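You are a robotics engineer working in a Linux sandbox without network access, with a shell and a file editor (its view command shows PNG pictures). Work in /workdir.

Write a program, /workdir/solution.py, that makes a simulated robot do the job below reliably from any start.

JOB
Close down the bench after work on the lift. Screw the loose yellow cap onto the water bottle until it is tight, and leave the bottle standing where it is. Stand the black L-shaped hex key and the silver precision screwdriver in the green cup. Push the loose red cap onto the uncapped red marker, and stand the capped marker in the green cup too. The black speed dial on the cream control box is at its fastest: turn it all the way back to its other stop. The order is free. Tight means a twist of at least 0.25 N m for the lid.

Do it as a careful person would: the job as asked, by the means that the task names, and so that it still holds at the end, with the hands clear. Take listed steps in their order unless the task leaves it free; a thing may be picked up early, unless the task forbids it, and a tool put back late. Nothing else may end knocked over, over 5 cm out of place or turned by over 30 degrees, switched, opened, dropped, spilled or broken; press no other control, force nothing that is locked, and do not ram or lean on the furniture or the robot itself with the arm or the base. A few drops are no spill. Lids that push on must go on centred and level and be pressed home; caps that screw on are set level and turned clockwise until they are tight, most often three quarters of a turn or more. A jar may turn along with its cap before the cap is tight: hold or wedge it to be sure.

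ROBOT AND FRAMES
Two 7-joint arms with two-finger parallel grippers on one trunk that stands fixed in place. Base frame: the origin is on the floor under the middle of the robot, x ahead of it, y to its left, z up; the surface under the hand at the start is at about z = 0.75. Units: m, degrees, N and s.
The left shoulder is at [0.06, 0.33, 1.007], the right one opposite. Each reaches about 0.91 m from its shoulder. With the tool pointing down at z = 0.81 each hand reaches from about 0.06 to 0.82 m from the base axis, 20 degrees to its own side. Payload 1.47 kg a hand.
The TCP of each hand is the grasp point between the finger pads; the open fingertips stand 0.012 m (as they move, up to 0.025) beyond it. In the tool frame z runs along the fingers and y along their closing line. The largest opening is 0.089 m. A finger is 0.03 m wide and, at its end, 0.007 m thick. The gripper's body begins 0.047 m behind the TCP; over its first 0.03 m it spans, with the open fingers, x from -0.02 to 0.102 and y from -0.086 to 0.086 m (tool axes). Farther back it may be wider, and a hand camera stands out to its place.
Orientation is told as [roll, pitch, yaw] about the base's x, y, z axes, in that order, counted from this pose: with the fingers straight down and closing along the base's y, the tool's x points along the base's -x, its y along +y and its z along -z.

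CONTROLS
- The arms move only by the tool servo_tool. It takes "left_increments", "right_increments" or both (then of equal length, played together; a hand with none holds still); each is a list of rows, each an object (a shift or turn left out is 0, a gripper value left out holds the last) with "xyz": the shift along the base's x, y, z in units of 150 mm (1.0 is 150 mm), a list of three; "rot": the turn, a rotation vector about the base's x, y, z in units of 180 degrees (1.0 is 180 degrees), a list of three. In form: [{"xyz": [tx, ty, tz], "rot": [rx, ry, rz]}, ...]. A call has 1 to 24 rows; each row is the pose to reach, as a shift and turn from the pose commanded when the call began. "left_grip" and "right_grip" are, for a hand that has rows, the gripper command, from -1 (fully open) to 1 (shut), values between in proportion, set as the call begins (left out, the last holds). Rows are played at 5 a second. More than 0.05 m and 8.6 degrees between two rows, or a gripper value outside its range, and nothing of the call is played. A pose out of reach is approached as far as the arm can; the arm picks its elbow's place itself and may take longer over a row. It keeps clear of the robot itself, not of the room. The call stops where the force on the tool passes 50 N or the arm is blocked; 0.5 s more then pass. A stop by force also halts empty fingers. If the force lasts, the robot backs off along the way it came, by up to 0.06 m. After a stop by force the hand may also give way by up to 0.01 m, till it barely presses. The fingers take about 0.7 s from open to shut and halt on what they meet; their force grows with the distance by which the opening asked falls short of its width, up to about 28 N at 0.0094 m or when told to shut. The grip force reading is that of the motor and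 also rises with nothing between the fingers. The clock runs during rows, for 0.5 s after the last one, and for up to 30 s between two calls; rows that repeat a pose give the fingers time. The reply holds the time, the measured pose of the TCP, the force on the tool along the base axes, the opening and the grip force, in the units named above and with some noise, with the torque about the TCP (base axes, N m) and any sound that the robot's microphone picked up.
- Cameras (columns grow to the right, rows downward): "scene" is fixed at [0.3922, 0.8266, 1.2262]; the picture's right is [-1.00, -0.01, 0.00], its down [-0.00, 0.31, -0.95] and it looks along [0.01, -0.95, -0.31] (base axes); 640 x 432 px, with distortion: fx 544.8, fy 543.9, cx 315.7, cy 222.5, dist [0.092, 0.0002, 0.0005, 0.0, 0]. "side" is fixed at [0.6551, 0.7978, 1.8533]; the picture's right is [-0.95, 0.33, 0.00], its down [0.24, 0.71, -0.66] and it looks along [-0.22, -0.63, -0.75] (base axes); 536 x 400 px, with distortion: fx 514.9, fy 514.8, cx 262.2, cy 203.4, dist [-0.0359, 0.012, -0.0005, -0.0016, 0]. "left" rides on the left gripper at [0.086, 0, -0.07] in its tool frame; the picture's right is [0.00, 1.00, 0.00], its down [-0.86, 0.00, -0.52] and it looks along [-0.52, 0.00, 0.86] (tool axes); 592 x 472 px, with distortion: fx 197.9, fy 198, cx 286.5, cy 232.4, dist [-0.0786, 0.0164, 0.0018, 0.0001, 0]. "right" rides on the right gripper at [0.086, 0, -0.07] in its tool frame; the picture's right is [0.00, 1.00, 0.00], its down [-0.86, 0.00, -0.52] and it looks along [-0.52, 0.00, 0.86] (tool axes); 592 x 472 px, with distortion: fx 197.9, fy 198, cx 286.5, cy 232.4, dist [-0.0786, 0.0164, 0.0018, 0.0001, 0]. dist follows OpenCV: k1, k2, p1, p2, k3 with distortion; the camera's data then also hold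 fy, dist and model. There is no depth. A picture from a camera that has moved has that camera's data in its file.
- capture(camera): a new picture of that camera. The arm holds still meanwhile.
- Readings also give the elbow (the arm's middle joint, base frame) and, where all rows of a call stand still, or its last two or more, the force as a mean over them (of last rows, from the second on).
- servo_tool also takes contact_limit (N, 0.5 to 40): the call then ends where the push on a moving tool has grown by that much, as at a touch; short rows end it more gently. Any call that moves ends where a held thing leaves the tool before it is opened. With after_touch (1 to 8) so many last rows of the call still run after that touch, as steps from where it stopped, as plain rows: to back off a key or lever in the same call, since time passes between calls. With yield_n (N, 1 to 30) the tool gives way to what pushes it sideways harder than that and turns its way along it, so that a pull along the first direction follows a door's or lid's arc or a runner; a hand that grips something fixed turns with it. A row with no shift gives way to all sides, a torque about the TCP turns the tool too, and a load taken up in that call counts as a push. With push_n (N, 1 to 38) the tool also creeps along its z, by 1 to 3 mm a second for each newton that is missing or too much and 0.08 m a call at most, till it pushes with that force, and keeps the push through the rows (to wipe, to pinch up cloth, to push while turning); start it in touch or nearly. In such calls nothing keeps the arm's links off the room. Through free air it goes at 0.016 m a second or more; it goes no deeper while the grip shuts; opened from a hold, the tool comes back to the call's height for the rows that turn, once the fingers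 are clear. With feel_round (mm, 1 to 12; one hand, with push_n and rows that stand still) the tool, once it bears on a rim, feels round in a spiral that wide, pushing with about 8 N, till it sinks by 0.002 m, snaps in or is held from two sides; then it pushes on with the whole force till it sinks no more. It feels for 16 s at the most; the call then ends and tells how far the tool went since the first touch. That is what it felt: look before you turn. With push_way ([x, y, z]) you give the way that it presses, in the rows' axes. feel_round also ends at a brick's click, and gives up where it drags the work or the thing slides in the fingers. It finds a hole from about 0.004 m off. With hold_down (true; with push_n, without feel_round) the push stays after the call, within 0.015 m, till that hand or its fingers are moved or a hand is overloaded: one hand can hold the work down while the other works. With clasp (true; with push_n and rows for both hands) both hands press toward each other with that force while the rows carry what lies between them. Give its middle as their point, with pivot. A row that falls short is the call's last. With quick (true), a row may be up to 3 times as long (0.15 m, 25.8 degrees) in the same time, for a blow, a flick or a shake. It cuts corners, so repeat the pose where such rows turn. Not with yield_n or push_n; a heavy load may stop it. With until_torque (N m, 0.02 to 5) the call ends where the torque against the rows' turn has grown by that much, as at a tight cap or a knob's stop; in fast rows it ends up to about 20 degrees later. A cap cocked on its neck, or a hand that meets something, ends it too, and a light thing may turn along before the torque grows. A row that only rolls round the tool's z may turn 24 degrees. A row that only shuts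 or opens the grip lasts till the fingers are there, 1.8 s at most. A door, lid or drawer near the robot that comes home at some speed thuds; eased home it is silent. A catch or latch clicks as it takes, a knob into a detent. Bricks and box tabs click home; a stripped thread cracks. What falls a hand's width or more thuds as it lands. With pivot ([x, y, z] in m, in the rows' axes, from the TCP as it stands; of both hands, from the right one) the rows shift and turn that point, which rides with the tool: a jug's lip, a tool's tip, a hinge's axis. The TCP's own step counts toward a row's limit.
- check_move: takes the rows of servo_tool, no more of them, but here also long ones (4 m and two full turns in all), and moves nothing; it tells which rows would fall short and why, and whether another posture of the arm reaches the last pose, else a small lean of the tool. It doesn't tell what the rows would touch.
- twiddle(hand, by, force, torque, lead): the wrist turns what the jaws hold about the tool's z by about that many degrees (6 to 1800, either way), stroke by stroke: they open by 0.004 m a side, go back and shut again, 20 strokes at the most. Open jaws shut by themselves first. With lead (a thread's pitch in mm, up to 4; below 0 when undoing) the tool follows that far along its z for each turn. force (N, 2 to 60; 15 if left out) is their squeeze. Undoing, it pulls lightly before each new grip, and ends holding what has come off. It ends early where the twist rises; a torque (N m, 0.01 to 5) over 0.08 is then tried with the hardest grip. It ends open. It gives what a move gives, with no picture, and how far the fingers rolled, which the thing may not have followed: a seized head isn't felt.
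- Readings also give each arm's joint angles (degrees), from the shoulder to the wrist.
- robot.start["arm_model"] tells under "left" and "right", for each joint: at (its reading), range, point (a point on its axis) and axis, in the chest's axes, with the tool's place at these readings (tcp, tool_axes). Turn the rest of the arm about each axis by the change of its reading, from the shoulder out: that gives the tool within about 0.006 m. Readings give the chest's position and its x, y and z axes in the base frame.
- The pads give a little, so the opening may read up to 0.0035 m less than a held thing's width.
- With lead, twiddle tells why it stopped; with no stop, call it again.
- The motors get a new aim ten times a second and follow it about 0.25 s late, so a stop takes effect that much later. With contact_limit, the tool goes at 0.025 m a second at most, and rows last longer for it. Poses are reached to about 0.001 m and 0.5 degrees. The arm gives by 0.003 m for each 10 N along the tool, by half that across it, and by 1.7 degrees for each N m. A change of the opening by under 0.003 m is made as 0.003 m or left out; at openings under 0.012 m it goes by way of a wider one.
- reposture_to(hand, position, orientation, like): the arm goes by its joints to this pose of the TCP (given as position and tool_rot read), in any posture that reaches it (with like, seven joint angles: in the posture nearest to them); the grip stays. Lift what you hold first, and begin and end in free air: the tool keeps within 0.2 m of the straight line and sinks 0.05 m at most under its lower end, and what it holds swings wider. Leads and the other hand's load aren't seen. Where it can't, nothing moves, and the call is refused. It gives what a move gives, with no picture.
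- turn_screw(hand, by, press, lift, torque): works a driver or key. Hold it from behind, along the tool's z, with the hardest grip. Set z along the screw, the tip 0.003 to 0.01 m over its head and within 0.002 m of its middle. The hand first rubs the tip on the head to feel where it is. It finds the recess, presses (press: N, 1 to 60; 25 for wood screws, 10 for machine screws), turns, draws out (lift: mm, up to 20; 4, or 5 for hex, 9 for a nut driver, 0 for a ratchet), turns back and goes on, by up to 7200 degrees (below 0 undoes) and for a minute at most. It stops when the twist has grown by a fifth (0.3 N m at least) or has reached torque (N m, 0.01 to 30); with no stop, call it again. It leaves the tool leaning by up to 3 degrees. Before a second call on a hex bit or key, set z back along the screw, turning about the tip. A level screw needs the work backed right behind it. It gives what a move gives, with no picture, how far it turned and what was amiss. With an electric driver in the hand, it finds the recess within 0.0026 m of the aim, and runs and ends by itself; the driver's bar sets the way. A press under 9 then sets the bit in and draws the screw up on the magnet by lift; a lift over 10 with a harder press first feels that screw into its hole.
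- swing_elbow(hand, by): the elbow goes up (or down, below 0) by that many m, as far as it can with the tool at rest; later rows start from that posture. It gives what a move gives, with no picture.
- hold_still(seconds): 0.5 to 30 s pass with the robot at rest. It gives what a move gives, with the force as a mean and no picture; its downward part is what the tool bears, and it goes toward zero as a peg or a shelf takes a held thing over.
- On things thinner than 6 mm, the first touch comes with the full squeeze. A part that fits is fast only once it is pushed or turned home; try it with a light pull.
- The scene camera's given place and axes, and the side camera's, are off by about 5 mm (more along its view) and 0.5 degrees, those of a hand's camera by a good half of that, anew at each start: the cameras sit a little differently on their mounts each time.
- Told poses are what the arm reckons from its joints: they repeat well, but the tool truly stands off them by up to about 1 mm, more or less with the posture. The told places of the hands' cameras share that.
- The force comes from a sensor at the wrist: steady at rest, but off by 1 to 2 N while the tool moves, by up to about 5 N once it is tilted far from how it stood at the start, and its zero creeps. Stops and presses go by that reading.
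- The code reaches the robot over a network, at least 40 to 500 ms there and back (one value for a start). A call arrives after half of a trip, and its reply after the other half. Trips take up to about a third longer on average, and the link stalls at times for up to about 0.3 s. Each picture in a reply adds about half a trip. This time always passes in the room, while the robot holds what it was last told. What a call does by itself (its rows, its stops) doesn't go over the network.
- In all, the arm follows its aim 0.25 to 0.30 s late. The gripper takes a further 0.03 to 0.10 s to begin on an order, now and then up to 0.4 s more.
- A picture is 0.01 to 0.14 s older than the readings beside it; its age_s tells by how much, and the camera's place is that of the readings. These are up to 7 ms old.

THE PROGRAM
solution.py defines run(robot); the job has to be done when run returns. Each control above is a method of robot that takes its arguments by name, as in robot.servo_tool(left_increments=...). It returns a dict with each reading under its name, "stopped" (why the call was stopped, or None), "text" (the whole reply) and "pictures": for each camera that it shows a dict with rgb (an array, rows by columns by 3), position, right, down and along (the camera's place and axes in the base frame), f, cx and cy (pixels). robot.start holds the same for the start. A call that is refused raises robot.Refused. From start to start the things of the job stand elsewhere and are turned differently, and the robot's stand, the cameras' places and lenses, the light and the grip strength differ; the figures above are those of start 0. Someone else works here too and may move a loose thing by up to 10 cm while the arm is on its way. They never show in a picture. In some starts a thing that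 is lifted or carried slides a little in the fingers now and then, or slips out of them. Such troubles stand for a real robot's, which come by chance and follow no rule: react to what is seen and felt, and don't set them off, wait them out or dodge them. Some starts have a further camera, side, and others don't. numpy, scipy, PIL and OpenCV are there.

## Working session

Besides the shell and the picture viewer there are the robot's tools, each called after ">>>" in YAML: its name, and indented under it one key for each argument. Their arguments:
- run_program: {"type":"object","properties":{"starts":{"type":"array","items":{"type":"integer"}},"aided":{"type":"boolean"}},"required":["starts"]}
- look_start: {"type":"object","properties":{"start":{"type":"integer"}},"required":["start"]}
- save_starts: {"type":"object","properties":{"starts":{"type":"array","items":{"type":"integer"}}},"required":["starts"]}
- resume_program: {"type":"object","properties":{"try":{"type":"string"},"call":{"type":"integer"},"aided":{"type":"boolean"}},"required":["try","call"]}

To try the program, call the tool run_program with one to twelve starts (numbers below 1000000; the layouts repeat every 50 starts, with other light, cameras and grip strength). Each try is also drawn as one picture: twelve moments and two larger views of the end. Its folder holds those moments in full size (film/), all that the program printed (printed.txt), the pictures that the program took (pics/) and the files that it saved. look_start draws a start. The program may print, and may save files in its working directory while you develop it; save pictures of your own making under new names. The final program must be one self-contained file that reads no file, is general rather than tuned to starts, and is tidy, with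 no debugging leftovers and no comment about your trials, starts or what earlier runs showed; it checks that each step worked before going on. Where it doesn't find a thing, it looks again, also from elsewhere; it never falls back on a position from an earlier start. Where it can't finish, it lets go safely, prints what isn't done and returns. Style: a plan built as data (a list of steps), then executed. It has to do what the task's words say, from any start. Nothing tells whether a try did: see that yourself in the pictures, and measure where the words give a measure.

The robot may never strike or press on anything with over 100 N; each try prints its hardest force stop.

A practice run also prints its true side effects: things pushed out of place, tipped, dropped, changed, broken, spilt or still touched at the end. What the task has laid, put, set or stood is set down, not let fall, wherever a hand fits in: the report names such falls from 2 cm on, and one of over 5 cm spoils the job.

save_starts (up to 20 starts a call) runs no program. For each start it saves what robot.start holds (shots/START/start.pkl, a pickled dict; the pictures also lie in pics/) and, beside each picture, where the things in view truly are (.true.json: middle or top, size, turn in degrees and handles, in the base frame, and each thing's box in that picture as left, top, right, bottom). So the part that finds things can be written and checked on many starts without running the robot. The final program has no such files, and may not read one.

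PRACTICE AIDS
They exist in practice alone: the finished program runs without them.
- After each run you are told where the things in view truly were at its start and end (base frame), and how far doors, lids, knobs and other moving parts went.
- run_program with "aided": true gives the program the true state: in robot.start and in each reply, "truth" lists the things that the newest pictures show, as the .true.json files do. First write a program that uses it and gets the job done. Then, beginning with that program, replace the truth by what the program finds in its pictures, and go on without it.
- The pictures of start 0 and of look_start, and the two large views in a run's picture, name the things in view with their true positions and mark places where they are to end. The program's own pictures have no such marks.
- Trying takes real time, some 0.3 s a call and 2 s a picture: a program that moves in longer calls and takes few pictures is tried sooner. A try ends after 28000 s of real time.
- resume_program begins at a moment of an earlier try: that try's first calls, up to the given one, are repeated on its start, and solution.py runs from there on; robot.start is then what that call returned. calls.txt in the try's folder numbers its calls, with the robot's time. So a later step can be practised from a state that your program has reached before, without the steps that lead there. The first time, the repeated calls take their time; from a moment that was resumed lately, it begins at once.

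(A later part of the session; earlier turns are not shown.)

```bash
cd /workdir; cat src/g_job.py
```

```text
# ---------------------------------------------------------------- the job

SNUG, TIGHT, TIGHTEN_TO = 0.2, 0.3, 0.4     # N m on the lid
LEAST_TURN = 100.0                          # a lid that binds within fewer degrees is cocked


def inside_cup(spheres):
    """By how much the spheres, in the cup's frame, keep inside its wall where they are below its rim."""
    height = spheres[..., 2] / CUP_HEIGHT
    room = CUP_FOOT - 0.001 + (CUP_RIM - CUP_FOOT) * height - np.linalg.norm(spheres[..., :2], axis=-1)
    return np.where(height < 1, room - spheres[..., 3], 1.0).min(-1)


def from_cup_wall(spheres):
    height = np.minimum(spheres[..., 2], CUP_HEIGHT)
    beside = CUP_FOOT + (CUP_RIM - CUP_FOOT) * height / CUP_HEIGHT - np.linalg.norm(spheres[..., :2], axis=-1)
    return (np.hypot(beside, spheres[..., 2] - height) - spheres[..., 3]).min(-1)


def standing_in_cup(shape, upward, feet, tops, spins):
    """Poses, in the cup's frame, of a thing that stands on its floor at feet and points to tops at its rim's height."""
    foot = shape.outline[:, 2].max() if upward < 0 else 0.0
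    T = frame(feet, upward * (tops + CUP_HEIGHT * Z - feet), X) @ turn(Z, spins) @ pose(-foot * Z)
    return shifted(T, Z * (CUP_FLOOR - apply(T, shape.outline[::3])[..., 2].min(-1, keepdims=True)))


def way_out(name, spots):
    """The shift per metre of rise that draws a thing out of the cup; a round one goes along its axis, off the rim."""
    slopes = spots[..., :3, 2] / spots[..., 2:3, 2]
    at_rim = (spots[..., :3, 3] + slopes * (CUP_HEIGHT - spots[..., 2:3, 3])) * (1, 1, 0)
    too_far = np.maximum(np.linalg.norm(at_rim, axis=-1, keepdims=True) - (CUP_RIM - PEN_RADIUS - 0.009), 0.0)
    return slopes - unit(at_rim) * too_far / CUP_HEIGHT if SHAPES[name].round else Z


class Job(Handler):
    """The steps of the job. Each can be begun again after a Trouble."""

    def __init__(self, robot):
        super().__init__(robot)
        self.holder, self.tried_holders, self.lid_turn, self.dial, self.snags = None, [], 0.0, -DIAL_SWING, []

    # ---- the bottle

    def over_neck(self, sides):
        """Upright tool poses with the fingers round the lid as it sits on the bottle."""
        height = LID_LOOSE + 0.0045 + fingertip(WIDTHS["lid"])
        return tool(self.things["bottle"][:3, 3] + height * Z, sides)

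    def bottle_holds(self, hand, *leave_out):
        """Tool poses that hold the bottle from various sides with the neck in view, and their merits, best first."""
        sides, lean, height = self.random.uniform((0, 85, 0.118), (10, 91, 0.125), (36 * 12, 3)).T
        sides = sides + np.repeat(np.arange(0.0, 360.0, 10.0), 12)
        poses = tool(self.things["bottle"][:3, 3] + height[:, None] * Z, sides, lean) @ pose(-0.007 * Z)
        space, turner = self.space(hand, leave_out, FULL_OPEN, loaded=False), self.rig.arms[OTHER[hand]]
        befores = poses @ pose(-0.075 * Z)
        merits = space.merits(poses) + 0.5 * space.merits(befores) + 0.2 * space.merits(shifted(befores, 0.1 * Z))
        best = 12 * np.arange(36) + merits.reshape(36, 12).argmax(1)
        poses, merits = poses[best], merits[best]
        turning = self.over_neck(np.arange(-180.0, 180.0, 30.0))
        postures, comfort = turner.solve(turning)
        turning_arm = np.concatenate([turner.link_spheres(postures)[comfort.argmax()],
                                      moved_spheres(turning, gripper_spheres(0.04)[:7]).reshape(-1, 4)])
        links = space.arm.link_spheres(space.arm.solve(poses)[0])
        room, from_base = least_gap(links, turning_arm), least_gap(links, np.r_[turner.shoulder, 0.0][None])
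        merits += 15 * np.minimum(room, 0.1) + 10 * np.minimum(from_base, 0.3) + 3 * min(comfort.max(), 0.35)
        best = best_first(np.where((room > 0.02) & (comfort.max() > 0), merits, -np.inf), 8)
        return poses[best], merits[best]

    def hold_bottle(self, hand):
        for _ in range(4):
            last = self.locate("bottle")
            self.make_way(OTHER[hand], last[:3, 3])
            holds = self.bottle_holds(hand)[0]
            befores = holds @ pose(-0.075 * Z)
            k = self.go(hand, shifted(befores, 0.1 * Z), FULL_OPEN, lambda k: np.array([befores[k], holds[k]]))
            if k is None:
                break
            for goal in (befores[k], holds[k]):
                views = [self.look(hand)]
                self.notice_changes(views, "bottle")
                T = self.refit_bottle(views)
                if T is None or apart("bottle", last, T) > 0.015:
                    break
                if self.line(hand, shifted(goal, (T - last)[:3, 3]), step=0.005, contact_limit=4.0):
                    self.line(hand, befores[k], step=0.02)
                    break
            else:
                self.holder = hand
                self.fingers(hand, 2 * BOTTLE_RADIUS + 0.006)
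                self.fingers(hand, 0.0)
                if abs(self.rig.opening(hand) - 2 * BOTTLE_RADIUS) < 0.008:
                    return
                self.free_bottle()
        raise Trouble("found no way to hold the bottle")

    def refit_bottle(self, views):
        """Finds the bottle by its neck where that is near and plain to see, else, if it stands free, by all of it."""
        neck, cleared = SHAPES["neck"], self.without_others(views, "bottle")
        T = refine(neck, self.things["bottle"], cleared, (0.003 * X, 0.003 * Y, 0.001 * Z))
        if match_of(neck, T, cleared) > neck.least_match:
            self.things["bottle"] = shifted(T, (TABLE - T[2, 3]) * Z)
        elif not self.holder:
            return self.refit("bottle", views)
        return self.things["bottle"]

    def free_bottle(self):
        if self.holder:
            hand, self.holder = self.holder, None
            self.fingers(hand, FULL_OPEN)
            self.line(hand, self.rig.pose(hand) @ pose(-0.075 * Z), step=0.02)

    def seats(self, grip, rise):
        """Tool poses that have the lid level over the neck, turned every way."""
        return (shifted(self.things["bottle"], (BOTTLE_HEIGHT + rise) * Z) @ turn(Z, np.arange(0.0, 360.0, 5.0))
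                @ np.linalg.inv(grip))

    def without_ring(self, views):
        return [view.hiding(alike=pieces_of("neck", self.things["bottle"])[:1]) for view in views]

    def look_at_lid(self, hand, and_neck=False):
        views = [self.look(hand), self.look(self.holder)]
        if and_neck:
            self.refit_bottle(views)
        if patches_of(SHAPES["lid"], self.carried(hand), self.without_others(views[1:], "lid", "bottle"), 0.9):
            self.refit_load(hand, [view.unglared("yellow") for view in self.without_ring(views)], "bottle")
        return self.carried(hand)

    def sits_well(self, lid):
        offset = lid[:3, 3] - self.things["bottle"][:3, 3]
        return np.linalg.norm(offset[:2]) < 0.006 and offset[2] < LID_LOOSE + 0.0025 and lid[2, 2] > 0.993

    def sink_lid(self, hand, reach):
        """Aims the lid at the neck and lowers it, feeling round so many mm if it stands up; True if it sits well."""
        for looks in range(3):
            lid = self.look_at_lid(hand, and_neck=looks == 0)
            level = frame(self.things["bottle"][:3, 3] + (BOTTLE_HEIGHT + 0.003) * Z, Z, lid[:3, 0])
            self.line(hand, level @ np.linalg.inv(self.held[hand][1]), step=0.004, contact_limit=3.0)
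            if apart("lid", lid, level) < 0.002:
                break
        self.shift(hand, -0.014 * Z, step=0.0012, contact_limit=3.0)
        if not self.sits_well(self.carried(hand)):
            self.press(hand, -Z, 8.0, feel_round=reach)
        return self.sits_well(self.look_at_lid(hand))

    def seat_lid(self, hand):
        """Sets the held lid level on the neck, turned so that the holder sees it past the fingers, and lets go."""
        seats = self.seats(self.held[hand][1], 0.016)
        across = abs(seats[:, :3, 0] @ self.rig.pose(self.holder)[:3, 1])
        best = best_first(self.space(hand).merits(seats) - 4 * abs(across - 0.5), 24)[::3]
        there = self.go(hand, seats[best], onward=lambda k: shifted(seats[best[k]], -0.026 * Z)[None]) is not None
        for reach in (4.0, 5.0, 7.0) if there else ():
            if self.sink_lid(hand, reach):
                self.things["lid"] = self.carried(hand)
                return self.leave_lid(hand)
            self.shift(hand, 0.02 * Z, step=0.004)
        self.free_bottle()
        self.set_down(hand)
        raise Trouble("could not set the lid on the neck")

    def leave_lid(self, hand):
        self.release(hand)
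        self.shift(hand, 0.025 * Z)

    def lid_on_neck(self):
        """The lid's pose if the hands see it on the neck, else None."""
        shape, seat = SHAPES["lid in hand"], shifted(self.things["bottle"], LID_LOOSE * Z)
        self.things["lid"] = seat
        views = self.without_ring(self.without_others([self.look(hand) for hand in HANDS], "lid", "bottle"))
        sight = unit(self.rig.pose(self.holder)[:3, 2] * (1, 1, 0))
        self.things["lid"] = refine(shape, seat, views, (0.002 * X, 0.002 * Y, 0.002 * Z), [0.08 * sight])
        if match_of(shape, self.things["lid"], views) < shape.least_match:
            self.fallen["lid"] = self.things.pop("lid")[:3, 3]
        return self.things.get("lid")

    def grip_lid(self, hand):
        """Shuts the upright fingers on the lid, with the wrist wound back; gives the twist that is read with none."""
        arm, starts = self.rig.arms[hand], self.over_neck(np.arange(-180.0, 180.0, 5.0))
        postures, comfort = arm.solve(starts)
        best = best_first(np.where(comfort > 0.1, -arm.roll * postures[:, 6], -np.inf), 30)[::3]
        k = self.go(hand, shifted(starts[best], 0.025 * Z), WIDTHS["lid"] + 0.012,
                    lambda k: starts[best[k]] @ turn(Z, np.arange(0.0, 130.0, 15.0)))
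        if k is None or self.line(hand, starts[best[k]], step=0.005, contact_limit=4.0):
            raise Trouble("found no way to grip the lid on the bottle")
        at_rest = self.rig.moment(hand)[2]
        self.fingers(hand, 0.0)
        if abs(self.rig.opening(hand) - WIDTHS["lid"]) > 0.003:
            raise Trouble("the fingers missed the lid on the bottle")
        return at_rest

    def twist_lid(self, hand, angles, **options):
        T = self.rig.pose(hand)
        stopped = self.play(hand, turned(T, T[:3, 3], Z, -np.asarray(angles)), **options)
        self.lid_turn -= np.degrees(difference(T, self.rig.pose(hand))[1][2])
        return stopped

    def turn_lid(self, hand, at_rest):
        """Turns the gripped lid clockwise as far as the wrist goes; True if it took the torque before that.

        A stop by torque lets the hand spring back, so the last degrees go in steps, each with the twist read.
        """
        def room():
            return 168 - self.rig.arms[hand].roll * np.degrees(self.rig.joints(hand)[6])

        for _ in range(3):
            if room() < 24:
                return False
            if self.twist_lid(hand, np.arange(8.0, min(161.0, room() - 4), 8.0), push_n=6.0, until_torque=SNUG):
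                break
        twists = [0.0]
        while twists[-1] < TIGHTEN_TO and len(twists) < 20 and room() > 0:
            self.twist_lid(hand, [2.0] * 3)
            twists.append(self.rig.moment(hand)[2] - at_rest)
        return twists[-1] >= TIGHT

    def lift_lid(self, hand):
        """Turns a gripped lid that does not sit well back, and takes it off unless its thread holds it."""
        if 0 < self.lid_turn < LEAST_TURN:
            self.twist_lid(hand, -np.arange(8.0, self.lid_turn + 16, 8.0))
        T = self.rig.pose(hand)
        if self.shift(hand, 0.014 * Z, step=0.001, contact_limit=8.0):
            self.line(hand, T, step=0.002)
            return self.leave_lid(hand)
        self.held[hand], self.lid_turn = ("lid", centred(np.linalg.inv(T) @ self.things.pop("lid"))), 0.0
        self.shift(hand, 0.015 * Z)

    def screw_lid(self, hand):
        """Seats the lid if need be and turns it, stroke by stroke, until it is tight."""
        for _ in range(6):
            if self.carrier("lid"):
                self.seat_lid(hand)
            if self.lid_on_neck() is None:
                raise Trouble("the lid is not on the neck")
            well = self.lid_turn > LEAST_TURN or self.sits_well(self.things["lid"])
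            at_rest = self.grip_lid(hand)
            well &= self.rig.opening(hand) < WIDTHS["lid"] + 0.001      # a cocked lid holds the fingers wider
            tight = well and self.turn_lid(hand, at_rest)
            if not well or (tight and self.lid_turn < LEAST_TURN) or (not tight and self.lid_turn > 800):
                self.lift_lid(hand)
                continue
            self.leave_lid(hand)
            if tight:
                return
        raise Trouble("the lid does not get tight")

    def close_bottle(self):
        self.locate("bottle")
        merits = {hand: self.bottle_holds(hand, "lid", OTHER[hand])[1].max(initial=-np.inf) + 0.7 * SIDE[hand]
                  - 2.0 * (hand in self.held) - 1.5 * self.tried_holders.count(hand) for hand in HANDS}
        holder = max(HANDS, key=merits.get)
        hand = OTHER[holder]
        self.tried_holders.append(holder)
        if holder in self.held:
            self.set_down(holder)
        if "lid" in self.missing():
            self.survey()
        if "lid" in self.things and self.things["lid"][2, 3] < TABLE + 0.1:
            space = self.space(hand, ["lid", holder], WIDTHS["lid"])
            self.take("lid", [hand], lambda _, grip: 0.3 * space.merits(self.seats(grip, 0.0)).max())
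        self.hold_bottle(holder)
        self.screw_lid(hand)
        self.join("bottle", "lid", "closed bottle")
        self.free_bottle()

    # ---- the dial

    def dial_strokes(self, hand, count=500):
        """Paths along which the fingers, astride the dial's bar, turn it past its slow stop; the best first."""
        box, random = self.things["box"], self.random
        lean, back = random.uniform(-15, 52, count), random.choice((0.0, 180.0), count, p=(0.8, 0.2))
        first, last = random.uniform(-22, 22, (2, count)) * random.choice((0.0, 0.5, 1.0), count)
        part, rolls = np.linspace(0, 1, 22)[:, None], np.maximum(abs(first), abs(last))
        sides = bearing(box[:3, 0]) + self.dial + part * (DIAL_SWING + 13 - self.dial) + back
        paths = np.swapaxes(straddle(at(box, (0, 0, DIAL_TOP - 0.005)), sides, lean, first + part * (last - first),
                                     0.018, TABLE + DIAL_TOP - 0.0125), 0, 1)
        space = self.space(hand, [OTHER[hand]], 0.02)
        merits = -0.08 * rolls - 0.01 * abs(lean - 15) - back / 180
        for k, rise in ((0, 0.0), (7, 0.0), (14, 0.0), (-1, 0.0), (0, 0.04), (-1, 0.04)):
            usable = np.isfinite(merits)
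            merits[usable] += space.merits(shifted(paths[usable, k], rise * Z), 0.003) / 6
        best = best_first(merits, 6)
        return paths[best], merits[best], rolls[best]

    def read_dial(self, hand):
< truncated lines 286-380 >
...elf.cap_gap(marker_hand, cap_hand) + 0.003) * way, step=0.002, contact_limit=4.0)
        if feel and self.cap_gap(marker_hand, cap_hand) > 0.013:
            self.press(cap_hand, way, 8.0, feel_round=3.0)
        if self.cap_gap(marker_hand, cap_hand) > 0.013:
            return False
        for force in (22.0, 32.0):
            if "snap" not in self.rig.heard:
                self.press(cap_hand, way, force, rows=10)
        self.press(cap_hand, way, 4.0, rows=6)
        self.look_at_cap(marker_hand, cap_hand, afresh=True)
        return self.cap_gap(marker_hand, cap_hand) < (0.007 if "snap" in self.rig.heard else 0.0)

    def cap_marker(self):
        places = {name: self.poses()[name] if self.carrier(name) else self.locate(name) for name in ("marker", "cap")}
        cap_hand = self.carrier("cap") or OTHER.get(self.carrier("marker")) or (
            "left" if places["cap"][1, 3] > places["marker"][1, 3] else "right")
        marker_hand = OTHER[cap_hand]
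        for name, hand in (("marker", marker_hand), ("cap", cap_hand)):
            if not self.carrier(name):
                self.take(name, [hand])
        markers, caps, axes = self.meetings(marker_hand, cap_hand)
        if len(markers):
            self.make_way(cap_hand, markers[0, :3, 3])
        k = self.go(marker_hand, markers)
        if k is None or self.go(cap_hand, shifted(caps[[k]], 0.06 * axes[k]), onward=lambda _: caps[[k]]) is None:
            raise Trouble("found no way to bring cap and marker together")
        for tries in range(4):
            self.aim_cap(marker_hand, cap_hand)
            if self.push_cap(marker_hand, cap_hand, feel=tries > 0):
                return self.keep_capped_marker(marker_hand, cap_hand)
            back = 0.042 - self.cap_gap(marker_hand, cap_hand)
            self.shift(cap_hand, back * self.carried(marker_hand)[:3, 2], step=0.01)
        raise Trouble("the cap does not go home")

    def keep_capped_marker(self, marker_hand, cap_hand):
        """Lets go with the hand that has the worse way to the cup."""
        grips = {marker_hand: self.held[marker_hand][1], cap_hand: self.held[cap_hand][1] @ pose(-BARREL_END * Z)}
        merits = {hand: self.cup_merit("capped marker", hand, grips[hand]) for hand in HANDS if "cup" in self.things}
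        keeper = max(HANDS, key=lambda hand: max(merits.get(hand, 0.0), -10.0) + (hand == cap_hand))
        self.join("marker", "cap", "capped marker")
        self.held = {keeper: ("capped marker", grips[keeper])}
        self.release(OTHER[keeper], 0.02)
        self.line(OTHER[keeper], self.rig.pose(OTHER[keeper]) @ pose(-0.06 * Z), step=0.02)

    # ---- the cup

    def cup_spots(self, name, grip, short):
        """Poses, in the cup's frame, in which the thing leans toward the wall and the hand keeps clear of it."""
        shape, hand, count = SHAPES[name], gripper_spheres(WIDTHS[name] + 0.01), 4000
        upward = 1.0 if np.linalg.inv(grip)[2, 3] > shape.middle[2] else -1.0
        fall, foot, spin, *sides = self.random.uniform((0.004, 0, 0, 0, 0), (0.025, 1, 360, 360, 360), (count, 5)).T
        feet = heading(sides[0]) * 0.02 * np.sqrt(foot)[:, None]
        tops = heading(sides[1]) * (CUP_RIM - WIDTHS[name] / 2 - fall)[:, None]
        spots = shifted(standing_in_cup(shape, upward, feet, tops, spin), short * Z)
        tilt = np.degrees(np.arccos(abs(spots[:, 2, 2])))
        room = inside_cup(moved_spheres(spots, shape.spheres[::2]))
        fits = np.flatnonzero((tilt > 4) & (tilt < 22) & (room > 0.003))
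        tools = spots[fits] @ np.linalg.inv(grip)
        gaps, liking = from_cup_wall(moved_spheres(tools, hand)), (np.sqrt(foot) - 0.03 * tilt - 50 * fall)[fits]
        merits = liking + 150 * np.minimum(gaps, 0.012) + 60 * np.minimum(room[fits], 0.007) - tools[:, 2, 2]
        best = best_first(np.where(gaps > 0.004, merits + self.random.random(len(gaps)), -np.inf), 40)
        spots = turn(Z, self.random.uniform(0, 15, (len(best), 1)) + np.arange(0, 360, 15)) @ spots[fits[best], None]
        spots, merits = spots.reshape(-1, 4, 4), np.repeat(liking[best], 24) - 150 * short
        way = [moved_spheres(shifted(spots, rise * way_out(name, spots)), shape.spheres[::2])
               for rise in np.arange(0, 0.16, 0.02)]
        for inside in self.snags + [moved_spheres(T, SHAPES[other].spheres[::2]) for other, T in self.in_cup.items()]:
            gaps = np.min([least_gap(spheres, inside[inside[:, 2] > 0.012]) for spheres in way], 0)
            merits += 150 * np.minimum(gaps, 0.008) - 2 * (gaps < 0.001)
        return spots, merits

    def cup_goals(self, name, hand, grip):
        """Tool poses that stand the thing in the cup, or as nearly as the hand fits in, and the merit of each."""
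        cup = self.locate("cup")
        space = self.space(hand, [name, "marker", "cap", OTHER[hand]], WIDTHS[name] + 0.01, loaded=False)
        for short in (0.0, 0.01, 0.035)[:2 + any(WIDTHS[other] > WIDTHS[name] for other in self.in_cup)]:
            spots, merits = self.cup_spots(name, grip, short)
            goals = cup @ spots @ np.linalg.inv(grip)
            merits += space.merits(goals)
            usable = np.isfinite(merits)
            merits[usable] += 0.3 * space.merits(self.drawn_out(name, goals[usable], grip, self.cup_lift()))
            if np.isfinite(merits).any():
                break
        return goals, merits

    def cup_merit(self, name, hand, grip):
        return self.cup_goals(name, hand, grip)[1].max(initial=-np.inf)

    def cup_lift(self):
        """From how far above its place a thing is lowered."""
        tops = [apply(T, SHAPES[name].outline)[:, 2].max() for name, T in self.in_cup.items()]
        return 0.018 + max([CUP_HEIGHT] + tops)

    def drawn_out(self, name, tools, grip, rise):
        return shifted(tools, rise * way_out(name, np.linalg.inv(self.things["cup"]) @ tools @ grip))

    def aim_over_cup(self, hand):
        """Brings the load over the cup and looks at both, from the side too; gives the pose that stands it, or None."""
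        name, lift = self.held[hand][0], self.cup_lift()
        for _ in range(4):
            goals, merits = self.cup_goals(name, hand, self.held[hand][1])
            goals = goals[best_first(merits, 18)[::3]]
            hovers = self.drawn_out(name, goals, self.held[hand][1], lift)
            self.make_way(OTHER[hand], self.things["cup"][:3, 3])
            k = self.go(hand, hovers, onward=lambda k: between(hovers[k], goals[k]))
            if k is None:
                return None
            spot = np.linalg.inv(self.things["cup"]) @ goals[k] @ self.held[hand][1]
            views = [self.look(hand)]
            self.notice_changes(views, "cup")
            if OTHER[hand] not in self.held:
                view = self.watch(OTHER[hand], at(self.carried(hand), SHAPES[name].middle), (25, 60), (0.14, 0.28),
                                  lambda sights: 2.5 * abs(sights @ goals[k, :3, 1]))
                views += [view] if view else []
            self.refit_load(hand, views, "cup")
            if self.refit("cup", views) is not None:
                goal = self.things["cup"] @ spot @ np.linalg.inv(self.held[hand][1])
                space = self.space(hand, opening=WIDTHS[name] + 0.01, loaded=False)
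                hover = self.drawn_out(name, goal, self.held[hand][1], lift)
                path = np.array([*between(self.rig.pose(hand), hover, 0.02), *between(hover, goal, 0.02)])
                if (space.hand_gaps(goal) > 0.002 and np.linalg.norm((goal - goals[k])[:3, 3]) < 0.02
                        and self.can_follow(hand, space, path)):
                    self.line(hand, hover, step=0.02)
                    return goal
        raise Trouble("could not take aim at the cup")

    def fell_into_cup(self, name):
        """Whether a thing that fell near the cup is seen in it."""
        return (name in self.fallen and np.linalg.norm((self.fallen[name] - self.locate("cup")[:3, 3])[:2]) < 0.15
                and name in self.look_into_cup("left", name))

    def stand_in_cup(self, name):
        if name in self.missing():
            self.survey()
            if name in self.missing() and self.fell_into_cup(name):
                return
        for _ in range(4):
            hand = self.carrier(name) or self.take(name, HANDS, lambda hand, grip: self.cup_merit(name, hand, grip))
            goal = self.aim_over_cup(hand)
            if goal is None:
                self.set_down(hand)
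                continue
            hover, cup = self.rig.pose(hand), self.things["cup"]
            nearly = self.drawn_out(name, goal, self.held[hand][1], 0.015)
            if not self.line(hand, nearly, step=0.005, contact_limit=3.0):
                self.line(hand, shifted(goal, -0.004 * Z), step=0.0015, contact_limit=2.0)
            spot = np.linalg.inv(cup) @ self.carried(hand)
            foot = min(moved_spheres(spot, SHAPES[name].spheres), key=lambda sphere: sphere[2])
            arrived = foot[2] - foot[3] < CUP_FLOOR + 0.016 or self.rig.pose(hand)[2, 3] < goal[2, 3] + 0.002
            if arrived and match_of(SHAPES["cup"], cup, self.without_others([self.look(hand)], "cup")) > 0.62:
                self.in_cup[name], self.snags = spot, []
                self.release(hand, 0.01)
                self.line(hand, hover, step=0.02)
                return self.check_in_cup(name, hand)
            self.snags += [] if arrived else [foot[None]]
            self.line(hand, hover, step=0.02)
        raise Trouble(f"the {name} does not go down into the cup")

    def find_in_cup(self, name, view, evidence, upward):
        """The pose, in the cup's frame, upright or against the wall, that explains the most evidence; how surely."""
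        shape, cup, last = SHAPES[name], self.things["cup"], self.in_cup.get(name)
        limits = np.array([CUP_FOOT, CUP_FOOT, CUP_RIM, CUP_RIM, 180.0])
        tried = self.random.uniform(-limits, limits, (30000, 5))
        tried[::20, 2:4] = tried[::20, :2]
        for spread in (0.2, 0.12, 0.07, 0.04, 0.02):
            feet, tops = (np.pad(tried[:, k:k + 2], ((0, 0), (0, 1))) for k in (0, 2))
            poses = standing_in_cup(shape, upward, feet, tops, tried[:, 4])
            spheres = moved_spheres(poses, shape.spheres[::2])
            leans = inside_cup(np.where(spheres[..., 2:3] > 0.05, spheres, 1.0)) < 0.005
            upright = (abs(poses[:, 2, 2]) > 0.998) & shape.round
            fits = np.flatnonzero((leans | upright) & (inside_cup(spheres) > -0.003))[:3000]
            gains, sizes = explained(shape, cup @ poses[fits], view, evidence[[int(name != "key"), 2]])
            moved = 0.0 if last is None else np.linalg.norm(
                spheres[fits] - moved_spheres(last, shape.spheres[::2]), axis=-1).mean(-1)
            best = np.argsort(2000 * np.minimum(moved, 0.015) - gains)[:12]
            kept = tried[fits[best]]
            tried = np.concatenate([kept, self.random.normal(np.repeat(kept, 40, 0), spread * limits)])
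        return gains[best[0]] / (sizes[best[0]] + 100), poses[fits[best[0]]]

    def look_into_cup(self, hand, *sought):
        """Finds how the things in the cup stand now, the thick ones first; gives the names of those that it sees."""
        mouth = at(self.locate("cup"), (0, 0, CUP_HEIGHT))
        self.make_way(OTHER[hand], mouth)
        view = self.watch(hand, mouth, (10, 35), (0.09, 0.16), lambda sights: -12 * sights[:, 2]) or self.look(hand)
        names, seen = sorted({*self.in_cup, *sought}, key=WIDTHS.get, reverse=True), []
        if self.refit("cup", [view]) is None:
            return seen
        evidence = cup_evidence(self.without_others([view], "cup", *names)[0], self.things["cup"])
        for name in names:
            upwards = [np.sign(self.in_cup[name][2, 2])] if name in self.in_cup else [1.0, -1.0]
            sureness, T = max((self.find_in_cup(name, view, evidence, upward) for upward in upwards),
                              key=lambda fit: fit[0])
            if sureness > (0.25 if name in self.in_cup else 0.35):
                self.in_cup[name] = T
                seen.append(name)
                evidence *= 1 - cv2.dilate(view.cover(pieces_of(name, self.things["cup"] @ T)), np.ones((7, 7)))
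        return seen

    def check_in_cup(self, name, hand):
        """Makes sure of a thing that was let go in the cup: it is seen in there, or else nowhere round the cup."""
        if name not in self.look_into_cup(hand):
            spot = self.in_cup.pop(name)
            self.survey()
            if name in self.things or "cup" not in self.things:
                raise Trouble(f"the {name} is not in the cup")
            self.in_cup[name] = spot

    # ---- between the steps

    def recover(self):
        """Opens the fingers that carry nothing and lets go of the bottle; frees both hands to look for a lost thing."""
        for hand in HANDS:
            if hand not in self.held and hand != self.holder and self.rig.opening(hand) < 0.04:
                self.release(hand)
        if self.holder and not self.carrier("lid"):
            self.lid_on_neck()
        self.free_bottle()
        if self.lost:
            self.let_go()

    def let_go(self):
        for hand in list(self.held):
            self.set_down(hand)

    def withdraw(self):
        for hand in HANDS:
            self.park(hand)


@dataclass
class Step:
    title: str
    action: str
    arguments: tuple = ()
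    after: str = ""


PLAN = [
    Step("screw the lid onto the bottle", "close_bottle"),
    Step("turn the speed dial to slow", "turn_dial"),
    Step("stand the hex key in the cup", "stand_in_cup", ("key",)),
    Step("stand the screwdriver in the cup", "stand_in_cup", ("screwdriver",)),
    Step("push the cap onto the marker", "cap_marker"),
    Step("stand the marker in the cup", "stand_in_cup", ("capped marker",), after="push the cap onto the marker"),
]
PASSES, ATTEMPTS = 3, 4     # through the plan, and at each step that is not done in a pass


def attempt(title, action, *arguments):
    try:
        action(*arguments)
        return True
    except Trouble as trouble:
        print(f"{title}: {trouble}")
    except (ArithmeticError, LookupError, TypeError, ValueError, cv2.error) as error:
        print(f"{title}: could not be worked out ({error!r})")
    return False


def run(robot):
    job, done = Job(robot), set()
    attempt("look over the bench", job.survey)
    for step in PLAN * PASSES:
        if step.title in done or (step.after and step.after not in done):
            continue
        for _ in range(ATTEMPTS):
            if attempt(step.title, getattr(job, step.action), *step.arguments):
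                done.add(step.title)
                break
            attempt("get free", job.recover)
        else:
            attempt("let go", job.let_go)
    attempt("withdraw", job.withdraw)
    for step in PLAN:
        print(("done: " if step.title in done else "NOT done: ") + step.title)
```

```bash
cd /workdir; cat src/f_handling.py
```

```text
# ---------------------------------------------------------------- picking up and setting down

@dataclass
class Hold:
    """How a lying thing may be taken: the least, best and most of each measure."""
    along: tuple            # the place on its axis
    lean: tuple             # the fingers' lean toward its free end, degrees
    free_end: float         # 1 or -1: the way along its axis to the end that sticks out of the hand
    roll: float = 12.0


HOLDS = {
    "key": [Hold((0.077, 0.084, 0.087), (36.0, 47.0, 56.0), -1.0, roll=0.0),
            Hold((0.011, 0.012, 0.015), (36.0, 45.0, 52.0), 1.0, roll=0.0)],
    "screwdriver": [Hold((0.095, 0.109, 0.115), (15.0, 38.0, 50.0), -1.0)],
    "marker": [Hold((0.012, 0.036, 0.052), (-15.0, 10.0, 45.0), 1.0)],
    "capped marker": [Hold((0.008, 0.015, 0.024), (20.0, 42.0, 55.0), 1.0),
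                      Hold((0.111, 0.12, 0.127), (20.0, 42.0, 55.0), -1.0)],
    "cap": [Hold((0.03, 0.037, 0.042), (15.0, 35.0, 55.0), -1.0)],
    "lid": [Hold((0.013, 0.014, 0.015), (50.0, 55.0, 58.0), -1.0, roll=0.0)],
}
UPRIGHT_HOLDS = {"lid": (0.0055, 50.0), "cap": (0.023, 25.0)}       # the fingertips' height, the most lean
PLAY = 0.016                                                        # by which the fingers open wider than a thing
WELL_INSIDE = 0.13                                                  # from the bench's edge, where a load is carried
HOLLOW = 0.2                                                        # the least hollowness of an open end


def centred(grip):
    """The grip after the pads have brought the thing's axis into the plane between them."""
    axis, point = grip[:3, 2], at(grip, (0, 0, max(0.0, -grip[:3, 3] @ grip[:3, 2])))
    hinge = unit(np.cross(axis, axis * (1, 0, 1)) + 1e-12)
    return shifted(turned(grip, point, hinge, np.degrees(abs(np.arcsin(axis[1])))), -point[1] * Y)


def awkwardness(T):
    """How far a tool pose is from pointing down with its fingers side by side."""
    return T[2, 2] + 2 * abs(T[2, 1])


class Handler(Bench):
    """Takes things from the bench and sets them down on it."""

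    def grasps(self, name, T, anyhow=False, count=500):
        """Tool poses that take the resting thing, and how well each agrees with its hold."""
        random = self.random
        if not SHAPES[name].has_heading(T):
            height, most = UPRIGHT_HOLDS[name]
            lean = random.uniform(-25, most, count) * (random.random(count) < 0.6)
            if T[2, 2] < 0 and not anyhow:
                lean, height = random.uniform(50, 58, count), height - 0.003
            poses = straddle(T[:3, 3], random.uniform(-180, 180, count), lean, 0.0, WIDTHS[name], TABLE + height)
            return poses, -0.05 * abs(lean)
        holds, length = HOLDS[name], np.ptp(SHAPES[name].outline[:, 2])
        if anyhow:
            along = (min(0.012, 0.4 * length), 0.5 * length, min(max(length - 0.008, 0.6 * length), 0.11))
            lean = (0.0, 38.0 * (name == "key"), 8.0 if name == "lid" else 52.0)
            holds = [Hold(along, lean, end, holds[0].roll) for end in (1.0, -1.0)]
        poses, merits = [], []
        for rank, hold in enumerate(holds):
            along, lean = random.triangular(*hold.along, count), random.uniform(hold.lean[0], hold.lean[2], count)
            roll = hold.roll * random.uniform(-1, 1, count) * (random.random(count) < 0.5)
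            poses.append(straddle(T[:3, 3] + along[:, None] * T[:3, 2], bearing(hold.free_end * T[:3, 2]), lean, roll,
                                  WIDTHS[name] + PLAY, TABLE + (0.0018 if name == "key" else 0.003)))
            merits.append(-25 * abs(along - hold.along[1]) - 0.02 * abs(lean - hold.lean[1]) - 0.06 * abs(roll)
                          - 0.5 * rank)
        return np.concatenate(poses), np.concatenate(merits)

    def choose_grasps(self, name, hands, suits, anyhow, failed):
        """Hands and grasps, the best first; suits tells how well a hand and grip serve what comes next."""
        T, choices = self.locate(name), []
        poses, merits = self.grasps(name, T, anyhow)
        for hand in hands:
            space = self.space(hand, [name, OTHER[hand]], WIDTHS[name] + PLAY)
            total = merits + space.merits(poses)
            best = best_first(total, 40)
            for k in best[np.isfinite(space.merits(shifted(poses[best], HOVER * Z)))][::3]:
                later = suits(hand, np.linalg.inv(poses[k]) @ T) if suits else 0.0
                choices.append((total[k] + later - failed.count(hand), hand, poses[k]))
        return [choice[1:] for choice in sorted(choices, key=lambda choice: -choice[0]) if np.isfinite(choice[0])]

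    def hover_over(self, name, choices):
        """Takes a hand over the thing for one of the grasps; gives the hand and its grip, or None."""
        for hand in dict.fromkeys(hand for hand, _ in choices):
            self.make_way(OTHER[hand], self.things[name][:3, 3])
            grasps = np.array([grasp for h, grasp in choices if h == hand][:5])
            k = self.go(hand, shifted(grasps, HOVER * Z), WIDTHS[name] + PLAY, lambda k: grasps[k][None])
            if k is not None:
                return hand, np.linalg.inv(grasps[k]) @ self.things[name]
        return None

    def close_in(self, hand, name, grip):
        """Lowers the open fingers round the thing, looking on the way; False if it is no longer there."""
        for height in (0.024, 0.0):
            last, views = self.things[name], [self.look(hand)]
            self.notice_changes(views, name)
            T = self.refit(name, views)
            if T is None or apart(name, last, T) > 0.015:
                return False
            grasp = T @ np.linalg.inv(grip)
            if self.space(hand, [name]).hand_gaps(grasp) < 0.001:
                return False
            self.line(hand, shifted(grasp, (self.rig.pose(hand) - grasp)[2, 3] * Z))
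            self.line(hand, shifted(grasp, height * Z), step=0.005 if height else 0.003, contact_limit=4.0)
            if self.rig.pose(hand)[2, 3] > grasp[2, 3] + height + 0.003:
                return False
        return True

    def grip(self, hand, name):
        """Shuts the fingers on the thing between them; opens them again and gives False if they miss it."""
        if name == "key":
            self.fingers(hand, 0.013)
            self.press(hand, -Z, 3.0, rows=8)
        self.fingers(hand, 0.0)
        if abs(self.rig.opening(hand) - WIDTHS[name]) > min(0.004, 0.4 * WIDTHS[name]):
            self.fingers(hand, WIDTHS[name] + PLAY)
            return False
        self.held[hand] = name, centred(np.linalg.inv(self.rig.pose(hand)) @ self.things.pop(name))
        return True

    def lift_inward(self, hand):
        """Lifts a load from near the bench's edge toward its middle; False if it is well inside, or has no way."""
        outline = apply(self.carried(hand), SHAPES[self.held[hand][0]].outline[::6])
        if inset(self.top, outline).min() > WELL_INSIDE - 0.02:
            return False
        start, space = self.rig.pose(hand), self.space(hand)
        shifts = self.random.uniform((-0.14, -0.14, HOVER), (0.14, 0.14, HOVER), (400, 3))
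        low, goals = shifted(start, 0.02 * Z), shifted(start, shifts)
        from_edge = np.minimum(inset(self.top, outline + shifts[:, None]).min(-1), WELL_INSIDE)
        merits = space.merits(goals, 0.02) + 60 * from_edge - 20 * np.linalg.norm(shifts[:, :2], axis=1)
        for goal in goals[best_first(np.where(from_edge > inset(self.top, outline).min(), merits, -np.inf), 90)[::3]]:
            path = np.array([low, low, *between(low, goal, 0.02), goal])
            if space.is_free(path, 0.01) and self.can_follow(hand, space, path):
                self.play(hand, path)
                return True
        return False

    def find_mouth(self, name, hands):
        """Looks at the ends of a fallen lid or cap and gives its pose the open end at the origin; False if unsure."""
        shape, hollows, views = SHAPES[name], {}, []
        length, lies = shape.outline[:, 2].max(), shape.has_heading(self.locate(name))
        for height, way in ((0.0, -1.0), (length, 1.0)):
            end, outward = at(self.locate(name), height * Z), way * self.things[name][:3, 2]
            wanted = -unit(outward + 0.6 * Z)
            for hand in sorted(hands, key=lambda hand: -SIDE[hand] * end[1]) if outward[2] > -0.9 else []:
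                self.make_way(OTHER[hand], end)
                view = self.watch(hand, end, (-20, 55), (0.06, 0.14), lambda sights: 12 * sights @ wanted)
                if view:
                    views.append(view)
                    if self.refit(name, views) is not None and unit(view.camera[:3, 3] - end) @ outward > 0.4:
                        hollows[way] = hollowness(view, self.things[name], height, WIDTHS[name] / 2)
                    break
        if not hollows or lies != shape.has_heading(self.locate(name)):
            return False
        if hollows.get(1.0, HOLLOW) > hollows.get(-1.0, HOLLOW):
            self.things[name] = end_for_end(shape, self.things[name])
        return True

    def take(self, name, hands, suits=None, anyhow=False, lift=HOVER):
        """Picks a thing up, first setting it right way up or in a better place if need be; gives the hand."""
        free, failed, moves = [hand for hand in HANDS if hand not in self.held], [], 0
        for _ in range(10):
            upset = (name in UPRIGHT_HOLDS and not anyhow
                     and (name in self.fallen or SHAPES[name].has_heading(self.locate(name))))
            if upset and not self.find_mouth(name, free):
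                continue
            upward = self.locate(name)[2, 2]
            righting = upset and upward < (0.5 if name == "lid" else -0.5)
            choices = self.choose_grasps(name, *((free, None) if righting else (hands, suits)), anyhow, failed)
            reached = self.hover_over(name, choices)
            if reached is None and (anyhow or moves == 3):
                break
            if reached is None:
                moves += 1
                self.move_aside(name, free)
                continue
            hand, grip = reached
            taken = self.close_in(hand, name, grip) and self.grip(hand, name)
            if not (taken and lift == HOVER and self.lift_inward(hand)):
                self.shift(hand, (lift if taken else HOVER) * Z, step=0.02)
            if not taken:
                failed.append(hand)
            elif righting:
                self.set_down(hand, SHAPES[name].rests[int(upward < -0.5)])
            else:
                return hand
        self.look_elsewhere(name)
        raise Trouble(f"found no way to pick up the {name}")

    def move_aside(self, name, hands):
        """Brings a thing to a better place. Upright fingers hold the thin key badly, so it is slid if it can be."""
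        hand = self.take(name, hands, anyhow=True, lift=0.0015 if name == "key" else HOVER)
        if name != "key" or not self.slide(hand):
            self.set_down(hand)

    def good_places(self, hand, rests, costs=0.0):
        """The resting poses for the load that are roomy and from where it is easy to take again, the best first."""
        name, grip = self.held[hand]
        shape, opening = SHAPES[name], WIDTHS[name] + PLAY
        space = self.space(hand, [OTHER[hand]], opening)
        outlines = apply(rests, shape.outline[::6])
        room, from_edge = space.tree.query(outlines + 0.02 * Z)[0].min(-1), inset(self.top, outlines).min(-1)
        merits = (space.merits(rests @ np.linalg.inv(grip)) + 40 * np.minimum(room, 0.11)
                  + 50 * np.minimum(from_edge, 0.1) - costs)
        best = best_first(np.where(from_edge > 0.02, merits, -np.inf), 150)
        grasps, liking = self.grasps(name, rests[0], count=40)
        again = rests[best] @ np.linalg.inv(rests[0]) @ grasps[liking.argmax()]
        merits[best] += np.max([self.space(h, [name, OTHER[h]], opening, loaded=False).merits(again) for h in HANDS]
                               + [np.full(len(best), -3.0)], 0)
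        return rests[best[best_first(merits[best], 30)]]

    def leave_at(self, hand, rest):
        """Lowers the load until it rests, lets go and looks where it is."""
        name, grip = self.held[hand]
        self.line(hand, shifted(rest @ np.linalg.inv(grip), -0.004 * Z), step=0.003, contact_limit=3.0)
        self.things[name] = rest
        self.release(hand, PLAY)
        self.shift(hand, HOVER * Z, step=0.02)
        self.refit(name, [self.look(hand)])

    def slide(self, hand):
        """Takes the load just over the bench to a better place nearby; False if there is no clear way to one."""
        name, grip = self.held[hand]
        start, T, space = self.rig.pose(hand), self.carried(hand), self.space(hand)
        *shift, spin = self.random.uniform((-0.13, -0.13, 0.0, -100), (0.13, 0.13, 0.0, 100), (600, 4)).T
        rests = shifted(turned(T, start[:3, 3], Z, spin), np.transpose(shift) - 0.0015 * Z)
        for rest in self.good_places(hand, rests, 6 * np.linalg.norm(shift, axis=0) + 0.005 * abs(spin)):
            path = between(start, shifted(rest @ np.linalg.inv(grip), 0.0015 * Z), 0.012, 5.0)
            if space.is_free(path, min(0.006, space.hand_gaps(start) - 0.001)) and self.can_follow(hand, space, path):
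                self.play(hand, path)
                self.leave_at(hand, shifted(self.carried(hand), -0.0015 * Z))
                return True
        return False

    def set_down(self, hand, rest=None):
        """Lays the load on a free place in front of the robot."""
        name, grip = self.held[hand]
        shape, count = SHAPES[name], 600
        spins = turn(Z, np.arange(0, 360, 5.0) if shape.round else [0.0])
        rests = [T for rest in (shape.rests if rest is None else [rest]) for T in rest @ spins]
        rest = min(rests, key=lambda rest: awkwardness(rest @ np.linalg.inv(grip)))
        moves = (pose(self.random.uniform((0.42, -0.35, 0.0), (0.62, 0.35, 0.0), (count, 3)))
                 @ turn(Z, self.random.uniform(-180, 180, count)))
        rests = self.good_places(hand, moves @ shifted(rest, -at(rest, shape.middle) * (1, 1, 0)))[:6]
        goals = rests @ np.linalg.inv(grip)
        if len(goals):
            self.make_way(OTHER[hand], goals[0, :3, 3])
        k = self.go(hand, shifted(goals, 0.04 * Z), onward=lambda k: goals[k][None])
        if k is None:
            raise Trouble(f"found no place to set down the {name}")
        self.notice_changes([self.look(hand)])
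        self.leave_at(hand, rests[k])
```

```bash
cd /workdir; cat dev/debug.py; cat dev/L; cat dev/N; ls runs | tail -5; ls runs/039* | head -30
```

```text
# ================================================================ DEV ONLY
import pickle as _pk, time as _time, functools as _ft, traceback as _tb
_D = dict(n=0, truth={}, job=None, depth=0, t0=_time.time(), ncall=0, pend=[])
_TN = {'cup': 'plastic cup', 'bottle': 'water bottle', 'closed bottle': 'water bottle', 'box': 'speed dial', 'lid': 'lid',
       'marker': 'permanent marker', 'capped marker': 'permanent marker', 'cap': 'marker cap',
       'screwdriver': 'precision screwdriver', 'key': 'hex key'}
_log = open('log.txt', 'w')
def _p(*a):
    j = _D['job']; t = j.rig.state.get('t', 0) if j else 0
    print('%3d %5.0f' % (_D['ncall'], t), ' ' * _D['depth'] + ' '.join(str(x) for x in a), file=_log, flush=True)
def _r(v, k=1000, d=1): return np.round(np.asarray(v, float) * k, d).tolist()
def _centre(name, T):
    if name == 'box': return at(T, (0, -0.0027, 0.054))
    if name == 'capped marker': return at(T, (0, 0, 0.059))
    if name == 'screwdriver': return at(T, (0, 0, 0.0865))
    if name in ('bottle', 'closed bottle'): return at(T, (0, 0, 0.1065))
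    return at(T, SHAPES[name].middle)
def _err(name, T):
    t = _D['truth'].get(_TN[name])
    if T is None: return 'None (true %s)' % (t and t['centre'])
    s = 'at %s' % _r(_centre(name, T), 1000, 0)
    if t:
        s += ' err %s' % _r(_centre(name, T) - t['centre'])
        if name == 'box': s += ' head %.1f dialyaw %s' % (bearing(T[:3, 0]), t.get('now'))
        elif SHAPES[name].has_heading(T) and abs(T[2, 2]) < 0.3:
            s += ' dyaw %.1f' % ((bearing(T[:3, 2]) - t['yaw'] - {'key': 180, 'screwdriver': 0}.get(name, 90) + 180) % 360 - 180)
        else: s += ' tilt %.0f/%s' % (np.degrees(np.arccos(min(1, abs(T[2, 2])))), t.get('tilt'))
    return s
def _flush():
    j = _D['job']
    for n, view in _D['pend']:
        im = cv2.resize(view.rgb.astype(np.uint8)[..., ::-1], None, fx=2, fy=2, interpolation=cv2.INTER_CUBIC)
        for name, T in j.poses().items():
            for piece in pieces_of(name, T):
                if view.depth(piece).min() > 0.01:
                    h = cv2.convexHull(np.round(np.clip(view.project(piece) * 2 + 0.5, -4000, 4000) * 16).astype(np.int32))
                    cv2.polylines(im, [h], True, (255, 0, 255), 1, cv2.LINE_AA, 4)
        cv2.imwrite('o%03d.jpg' % n, im, [cv2.IMWRITE_JPEG_QUALITY, 85])
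    _D['pend'] = []
_call = Rig.call
def _call2(self, name, **k):
    if name != 'capture' and _D['job'] and _D['pend']: _flush()
    before = {h: self.pose(h) for h in HANDS}
    _D['ncall'] += 1
    try: r = _call(self, name, **k)
    except Trouble as e:
        _p('  . REFUSED', e, k.get('hand') and (np.degrees(self.joints(k['hand'])).round().tolist(), np.round(k['like']).tolist(), _r(self.pose(k['hand'])[:3, 3], 1000, 0), _r(k['position'], 1000, 0))); raise
    for t in r.get('truth', []) if name == 'capture' else []: _D['truth'][t['name']] = t
    if name == 'servo_tool':
        h = 'left' if 'left_increments' in k else 'right'
        opts = {a: b for a, b in k.items() if 'increments' not in a}
        for a in r:
            if 'leant' in a: _p('LEANT', a)
        if r['stopped'] or r.get('heard') or 'out of reach' in r['text'] or set(opts) - {'contact_limit', h + '_grip'} or opts.get(h + '_grip') == 1:
            _p('  .', h[0], len(k[h + '_increments']), 'rows', {a: np.round(b, 2).tolist() for a, b in opts.items()}, '->', _r(self.pose(h)[:3, 3]), 'op', _r(self.opening(h)),
               'F', r[h + '_ft_force'], 'M', r[h + '_moment'], str(r['stopped'])[:40], r.get('heard', ''), [str(v)[:110] for a, v in r.items() if 'out of reach' in a])
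    if name == 'check_move' and any('fall short' in a for a in r): _p('  . check', r['text'][:130])
    if name == 'reposture_to': _p('  . repost', k['hand'][0], r['stopped'], np.round(np.degrees(self.joints(k['hand'])) - k['like']).tolist())
    return r
Rig.call = _call2
def _wrap(cls, name, after=None, enter=True):
    f = getattr(cls, name)
    def w(s, *a, **k):
        _D['job'] = s
        if enter: _p(name, *[x for x in a if isinstance(x, (str, float))])
        _D['depth'] += enter
        try: r = f(s, *a, **k)
        except Trouble as e:
            if enter and not hasattr(e, 'told'): e.told = _p('TROUBLE', e)
            raise
        except Exception as e:
            if not hasattr(e, 'told'): e.told = _p('CRASH', _tb.format_exc()[-1200:])
            raise
        finally: _D['depth'] -= enter
        if after: after(s, r, *a)
        return r
    setattr(cls, name, w)
_stance = Bench.stance
def _stance2(s, hand, picture):
    r = _stance(s, hand, picture); n = picture['n'] = _D['ncall'] + (900 if _D['ncall'] == 0 and hand == 'right' else 0)
    d = {k: v for k, v in s.__dict__.items() if k not in ('rig', 'first_pictures', 'first_stances', 'spots', 'earlier')}
    _pk.dump(dict(job=d, state={k: v for k, v in s.rig.state.items() if k not in ('pictures', 'text')}, stance=r, truth=dict(_D['truth'])), open('s%03d.pkl' % n, 'wb'))
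    return r
Bench.stance = _stance2
_wrap(Bench, 'view', lambda s, v, h, p, *a: _D['pend'].append((p['n'], v)), False)
def _after_survey(s, r, *a):
    for n in s.loose: _p('  found', n, _err(n, s.poses().get(n)))
    _p('  clutter', len(s.clutter), 'top', np.round(s.top, 2).tolist()); _pk.dump(s.clutter, open('clutter.pkl', 'wb'))
_wrap(Bench, 'survey', _after_survey)
_wrap(Bench, 'refit', lambda s, r, n, *v: _p('refit', n, _err(n, r)), False)
_wrap(Job, 'refit_bottle', lambda s, r, v: _p('neck', _err('bottle', r)), False)
_wrap(Bench, 'refit_load', lambda s, r, h, *a: _p('load', s.held[h][0], 'match %.2f' % r, _err(s.held[h][0], s.carried(h)), 'grip', _r(s.held[h][1][:3, 3]), _r(s.held[h][1][:3, 2], 1, 2)), False)
_wrap(Bench, 'go', lambda s, r, h, g, *a: r is None and _p('NO ROUTE', h, len(g)), False)
_wrap(Job, 'read_dial', lambda s, r, h: _p('dial', r, s.dial), False)
_wrap(Job, 'find_in_cup', lambda s, r, n, *a: _p('in cup', n, 'sure %.2f' % r[0], _err(n, s.things['cup'] @ r[1])), False)
_wrap(Job, 'cap_gap', lambda s, r, *a: _p('gap %.1f' % (1e3 * r)), False)
_wrap(Job, 'lid_on_neck', lambda s, r: _p('lid on neck', _err('lid', r)), False)
_wrap(Job, 'sits_well', lambda s, r, T: _p('sits', r, _r(T[:3, 3] - s.things['bottle'][:3, 3]), 'tilt %.1f' % np.degrees(np.arccos(min(1, T[2, 2])))), False)
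_wrap(Job, 'turn_lid', lambda s, r, h, a: _p('turned', r, round(s.lid_turn), 'twist %.2f' % (s.rig.moment(h)[2] - a)), False)
_wrap(Job, 'find_mouth', lambda s, r, n, h: _p('mouth', r, n, _r(s.things[n][:3, 2], 1, 2), _D['truth'].get(_TN[n])))
_hol = hollowness
def hollowness(*a):
    r = _hol(*a); _p('hollowness %.2f' % r); return r
_wrap(Job, 'look_at_cap', lambda s, r, *a: _p('cap in marker frame', _r((np.linalg.inv(r[0]) @ r[1])[:3, 3]), _r((np.linalg.inv(r[0]) @ r[1])[:3, 2], 1, 3)), False)
_wrap(Job, 'lift_inward', lambda s, r, h: r and _p('lifted inward', _r(s.rig.pose(h)[:3, 3], 1000, 0)), False)
for _n in ('get_clear', 'take', 'close_in', 'set_down', 'slide', 'close_bottle', 'hold_bottle', 'seat_lid', 'grip_lid', 'lift_lid', 'turn_dial', 'cap_marker', 'push_cap', 'keep_capped_marker',
           'stand_in_cup', 'aim_over_cup', 'check_in_cup', 'recover', 'let_go', 'withdraw'):
    if hasattr(Job, _n): _wrap(Job, _n)
_run = run
def run(robot):
    try: _run(robot)
    except Exception:
        _p(_tb.format_exc()); print(_tb.format_exc()[-900:])
    _flush(); _p('END wall %.0f cpu %.0f' % (_time.time() - _D['t0'], _time.process_time()))
#!/bin/bash
# dev/L rundir [from-pattern] [n]
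grep -v "clutter\|  found\|\. check\|repost . None" runs/$1/log.txt | sed 's/stopped in row \([0-9]*\) ([a-z]* hand): /ST\1 /; s/None  \[\]$//; s/\.0\([],]\)/\1/g; s/, /,/g; s/'"'"'//g; s/contact_limit/cl/; s/   */  /g' | cut -c1-${W:-150} | awk -v p="${2:-.}" '$0~p{f=1} f' | head -${3:-70}
#!/bin/bash
# dev/N prefix : anything out of the ordinary
for d in runs/$1_*; do r=${d#runs/}; echo "== $r $(grep -c . $d/log.txt) $(grep -h 'turned ' $d/log.txt | sed 's/.*turned//' | tr '\n' ' ') $(grep -h 'END' $d/log.txt | sed 's/.*END//')"
grep -h "TROUBLE\|LEANT\|CRASH\|set_down\|lift_lid\|REFUSED\|None (true\|thud\|NO ROUTE\|dial False\|get_clear\|mouth\|push_cap.*\|feel_round.*way..[^-]" $d/log.txt | grep -v "push_cap" | sed 's/\.0\([],]\)/\1/g; s/, /,/g; s/   */ /g' | cut -c1-${W:-70} | head -${H:-12}
python3 - $d/log.txt <<'P'
import re,sys
for l in open(sys.argv[1]):
    m=re.search(r'(refit|load|neck|in cup|lid on neck|found) (.*)err \[(.*?)\]',l)
    if m:
        e=[abs(float(x)) for x in m[3].split(',')]; lim=12 if m[1] in('in cup',) else 9 if m[1]=='found' else 5
        if max(e)>lim and 'box' not in l: print('  big',re.sub(' +',' ',l.strip())[:110])
n=open(sys.argv[1]).read()
k={w:n.count(w) for w in('push_cap','feel_round','close_in','aim_over_cup','grip_lid')}
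if k['push_cap']>1 or k['feel_round']>1 or k['aim_over_cup']>3: print('  ',k)
P
done
039_start35
039_start36
039_start37
039_start38
039_start39
runs/039_start30:
calls.txt
film
film.png
pics
printed.txt
solution.py

runs/039_start31:
calls.txt
film
film.png
pics
printed.txt
solution.py

runs/039_start32:
calls.txt
film
film.png
pics
printed.txt
solution.py

runs/039_start33:
calls.txt
film
film.png
pics
printed.txt
```

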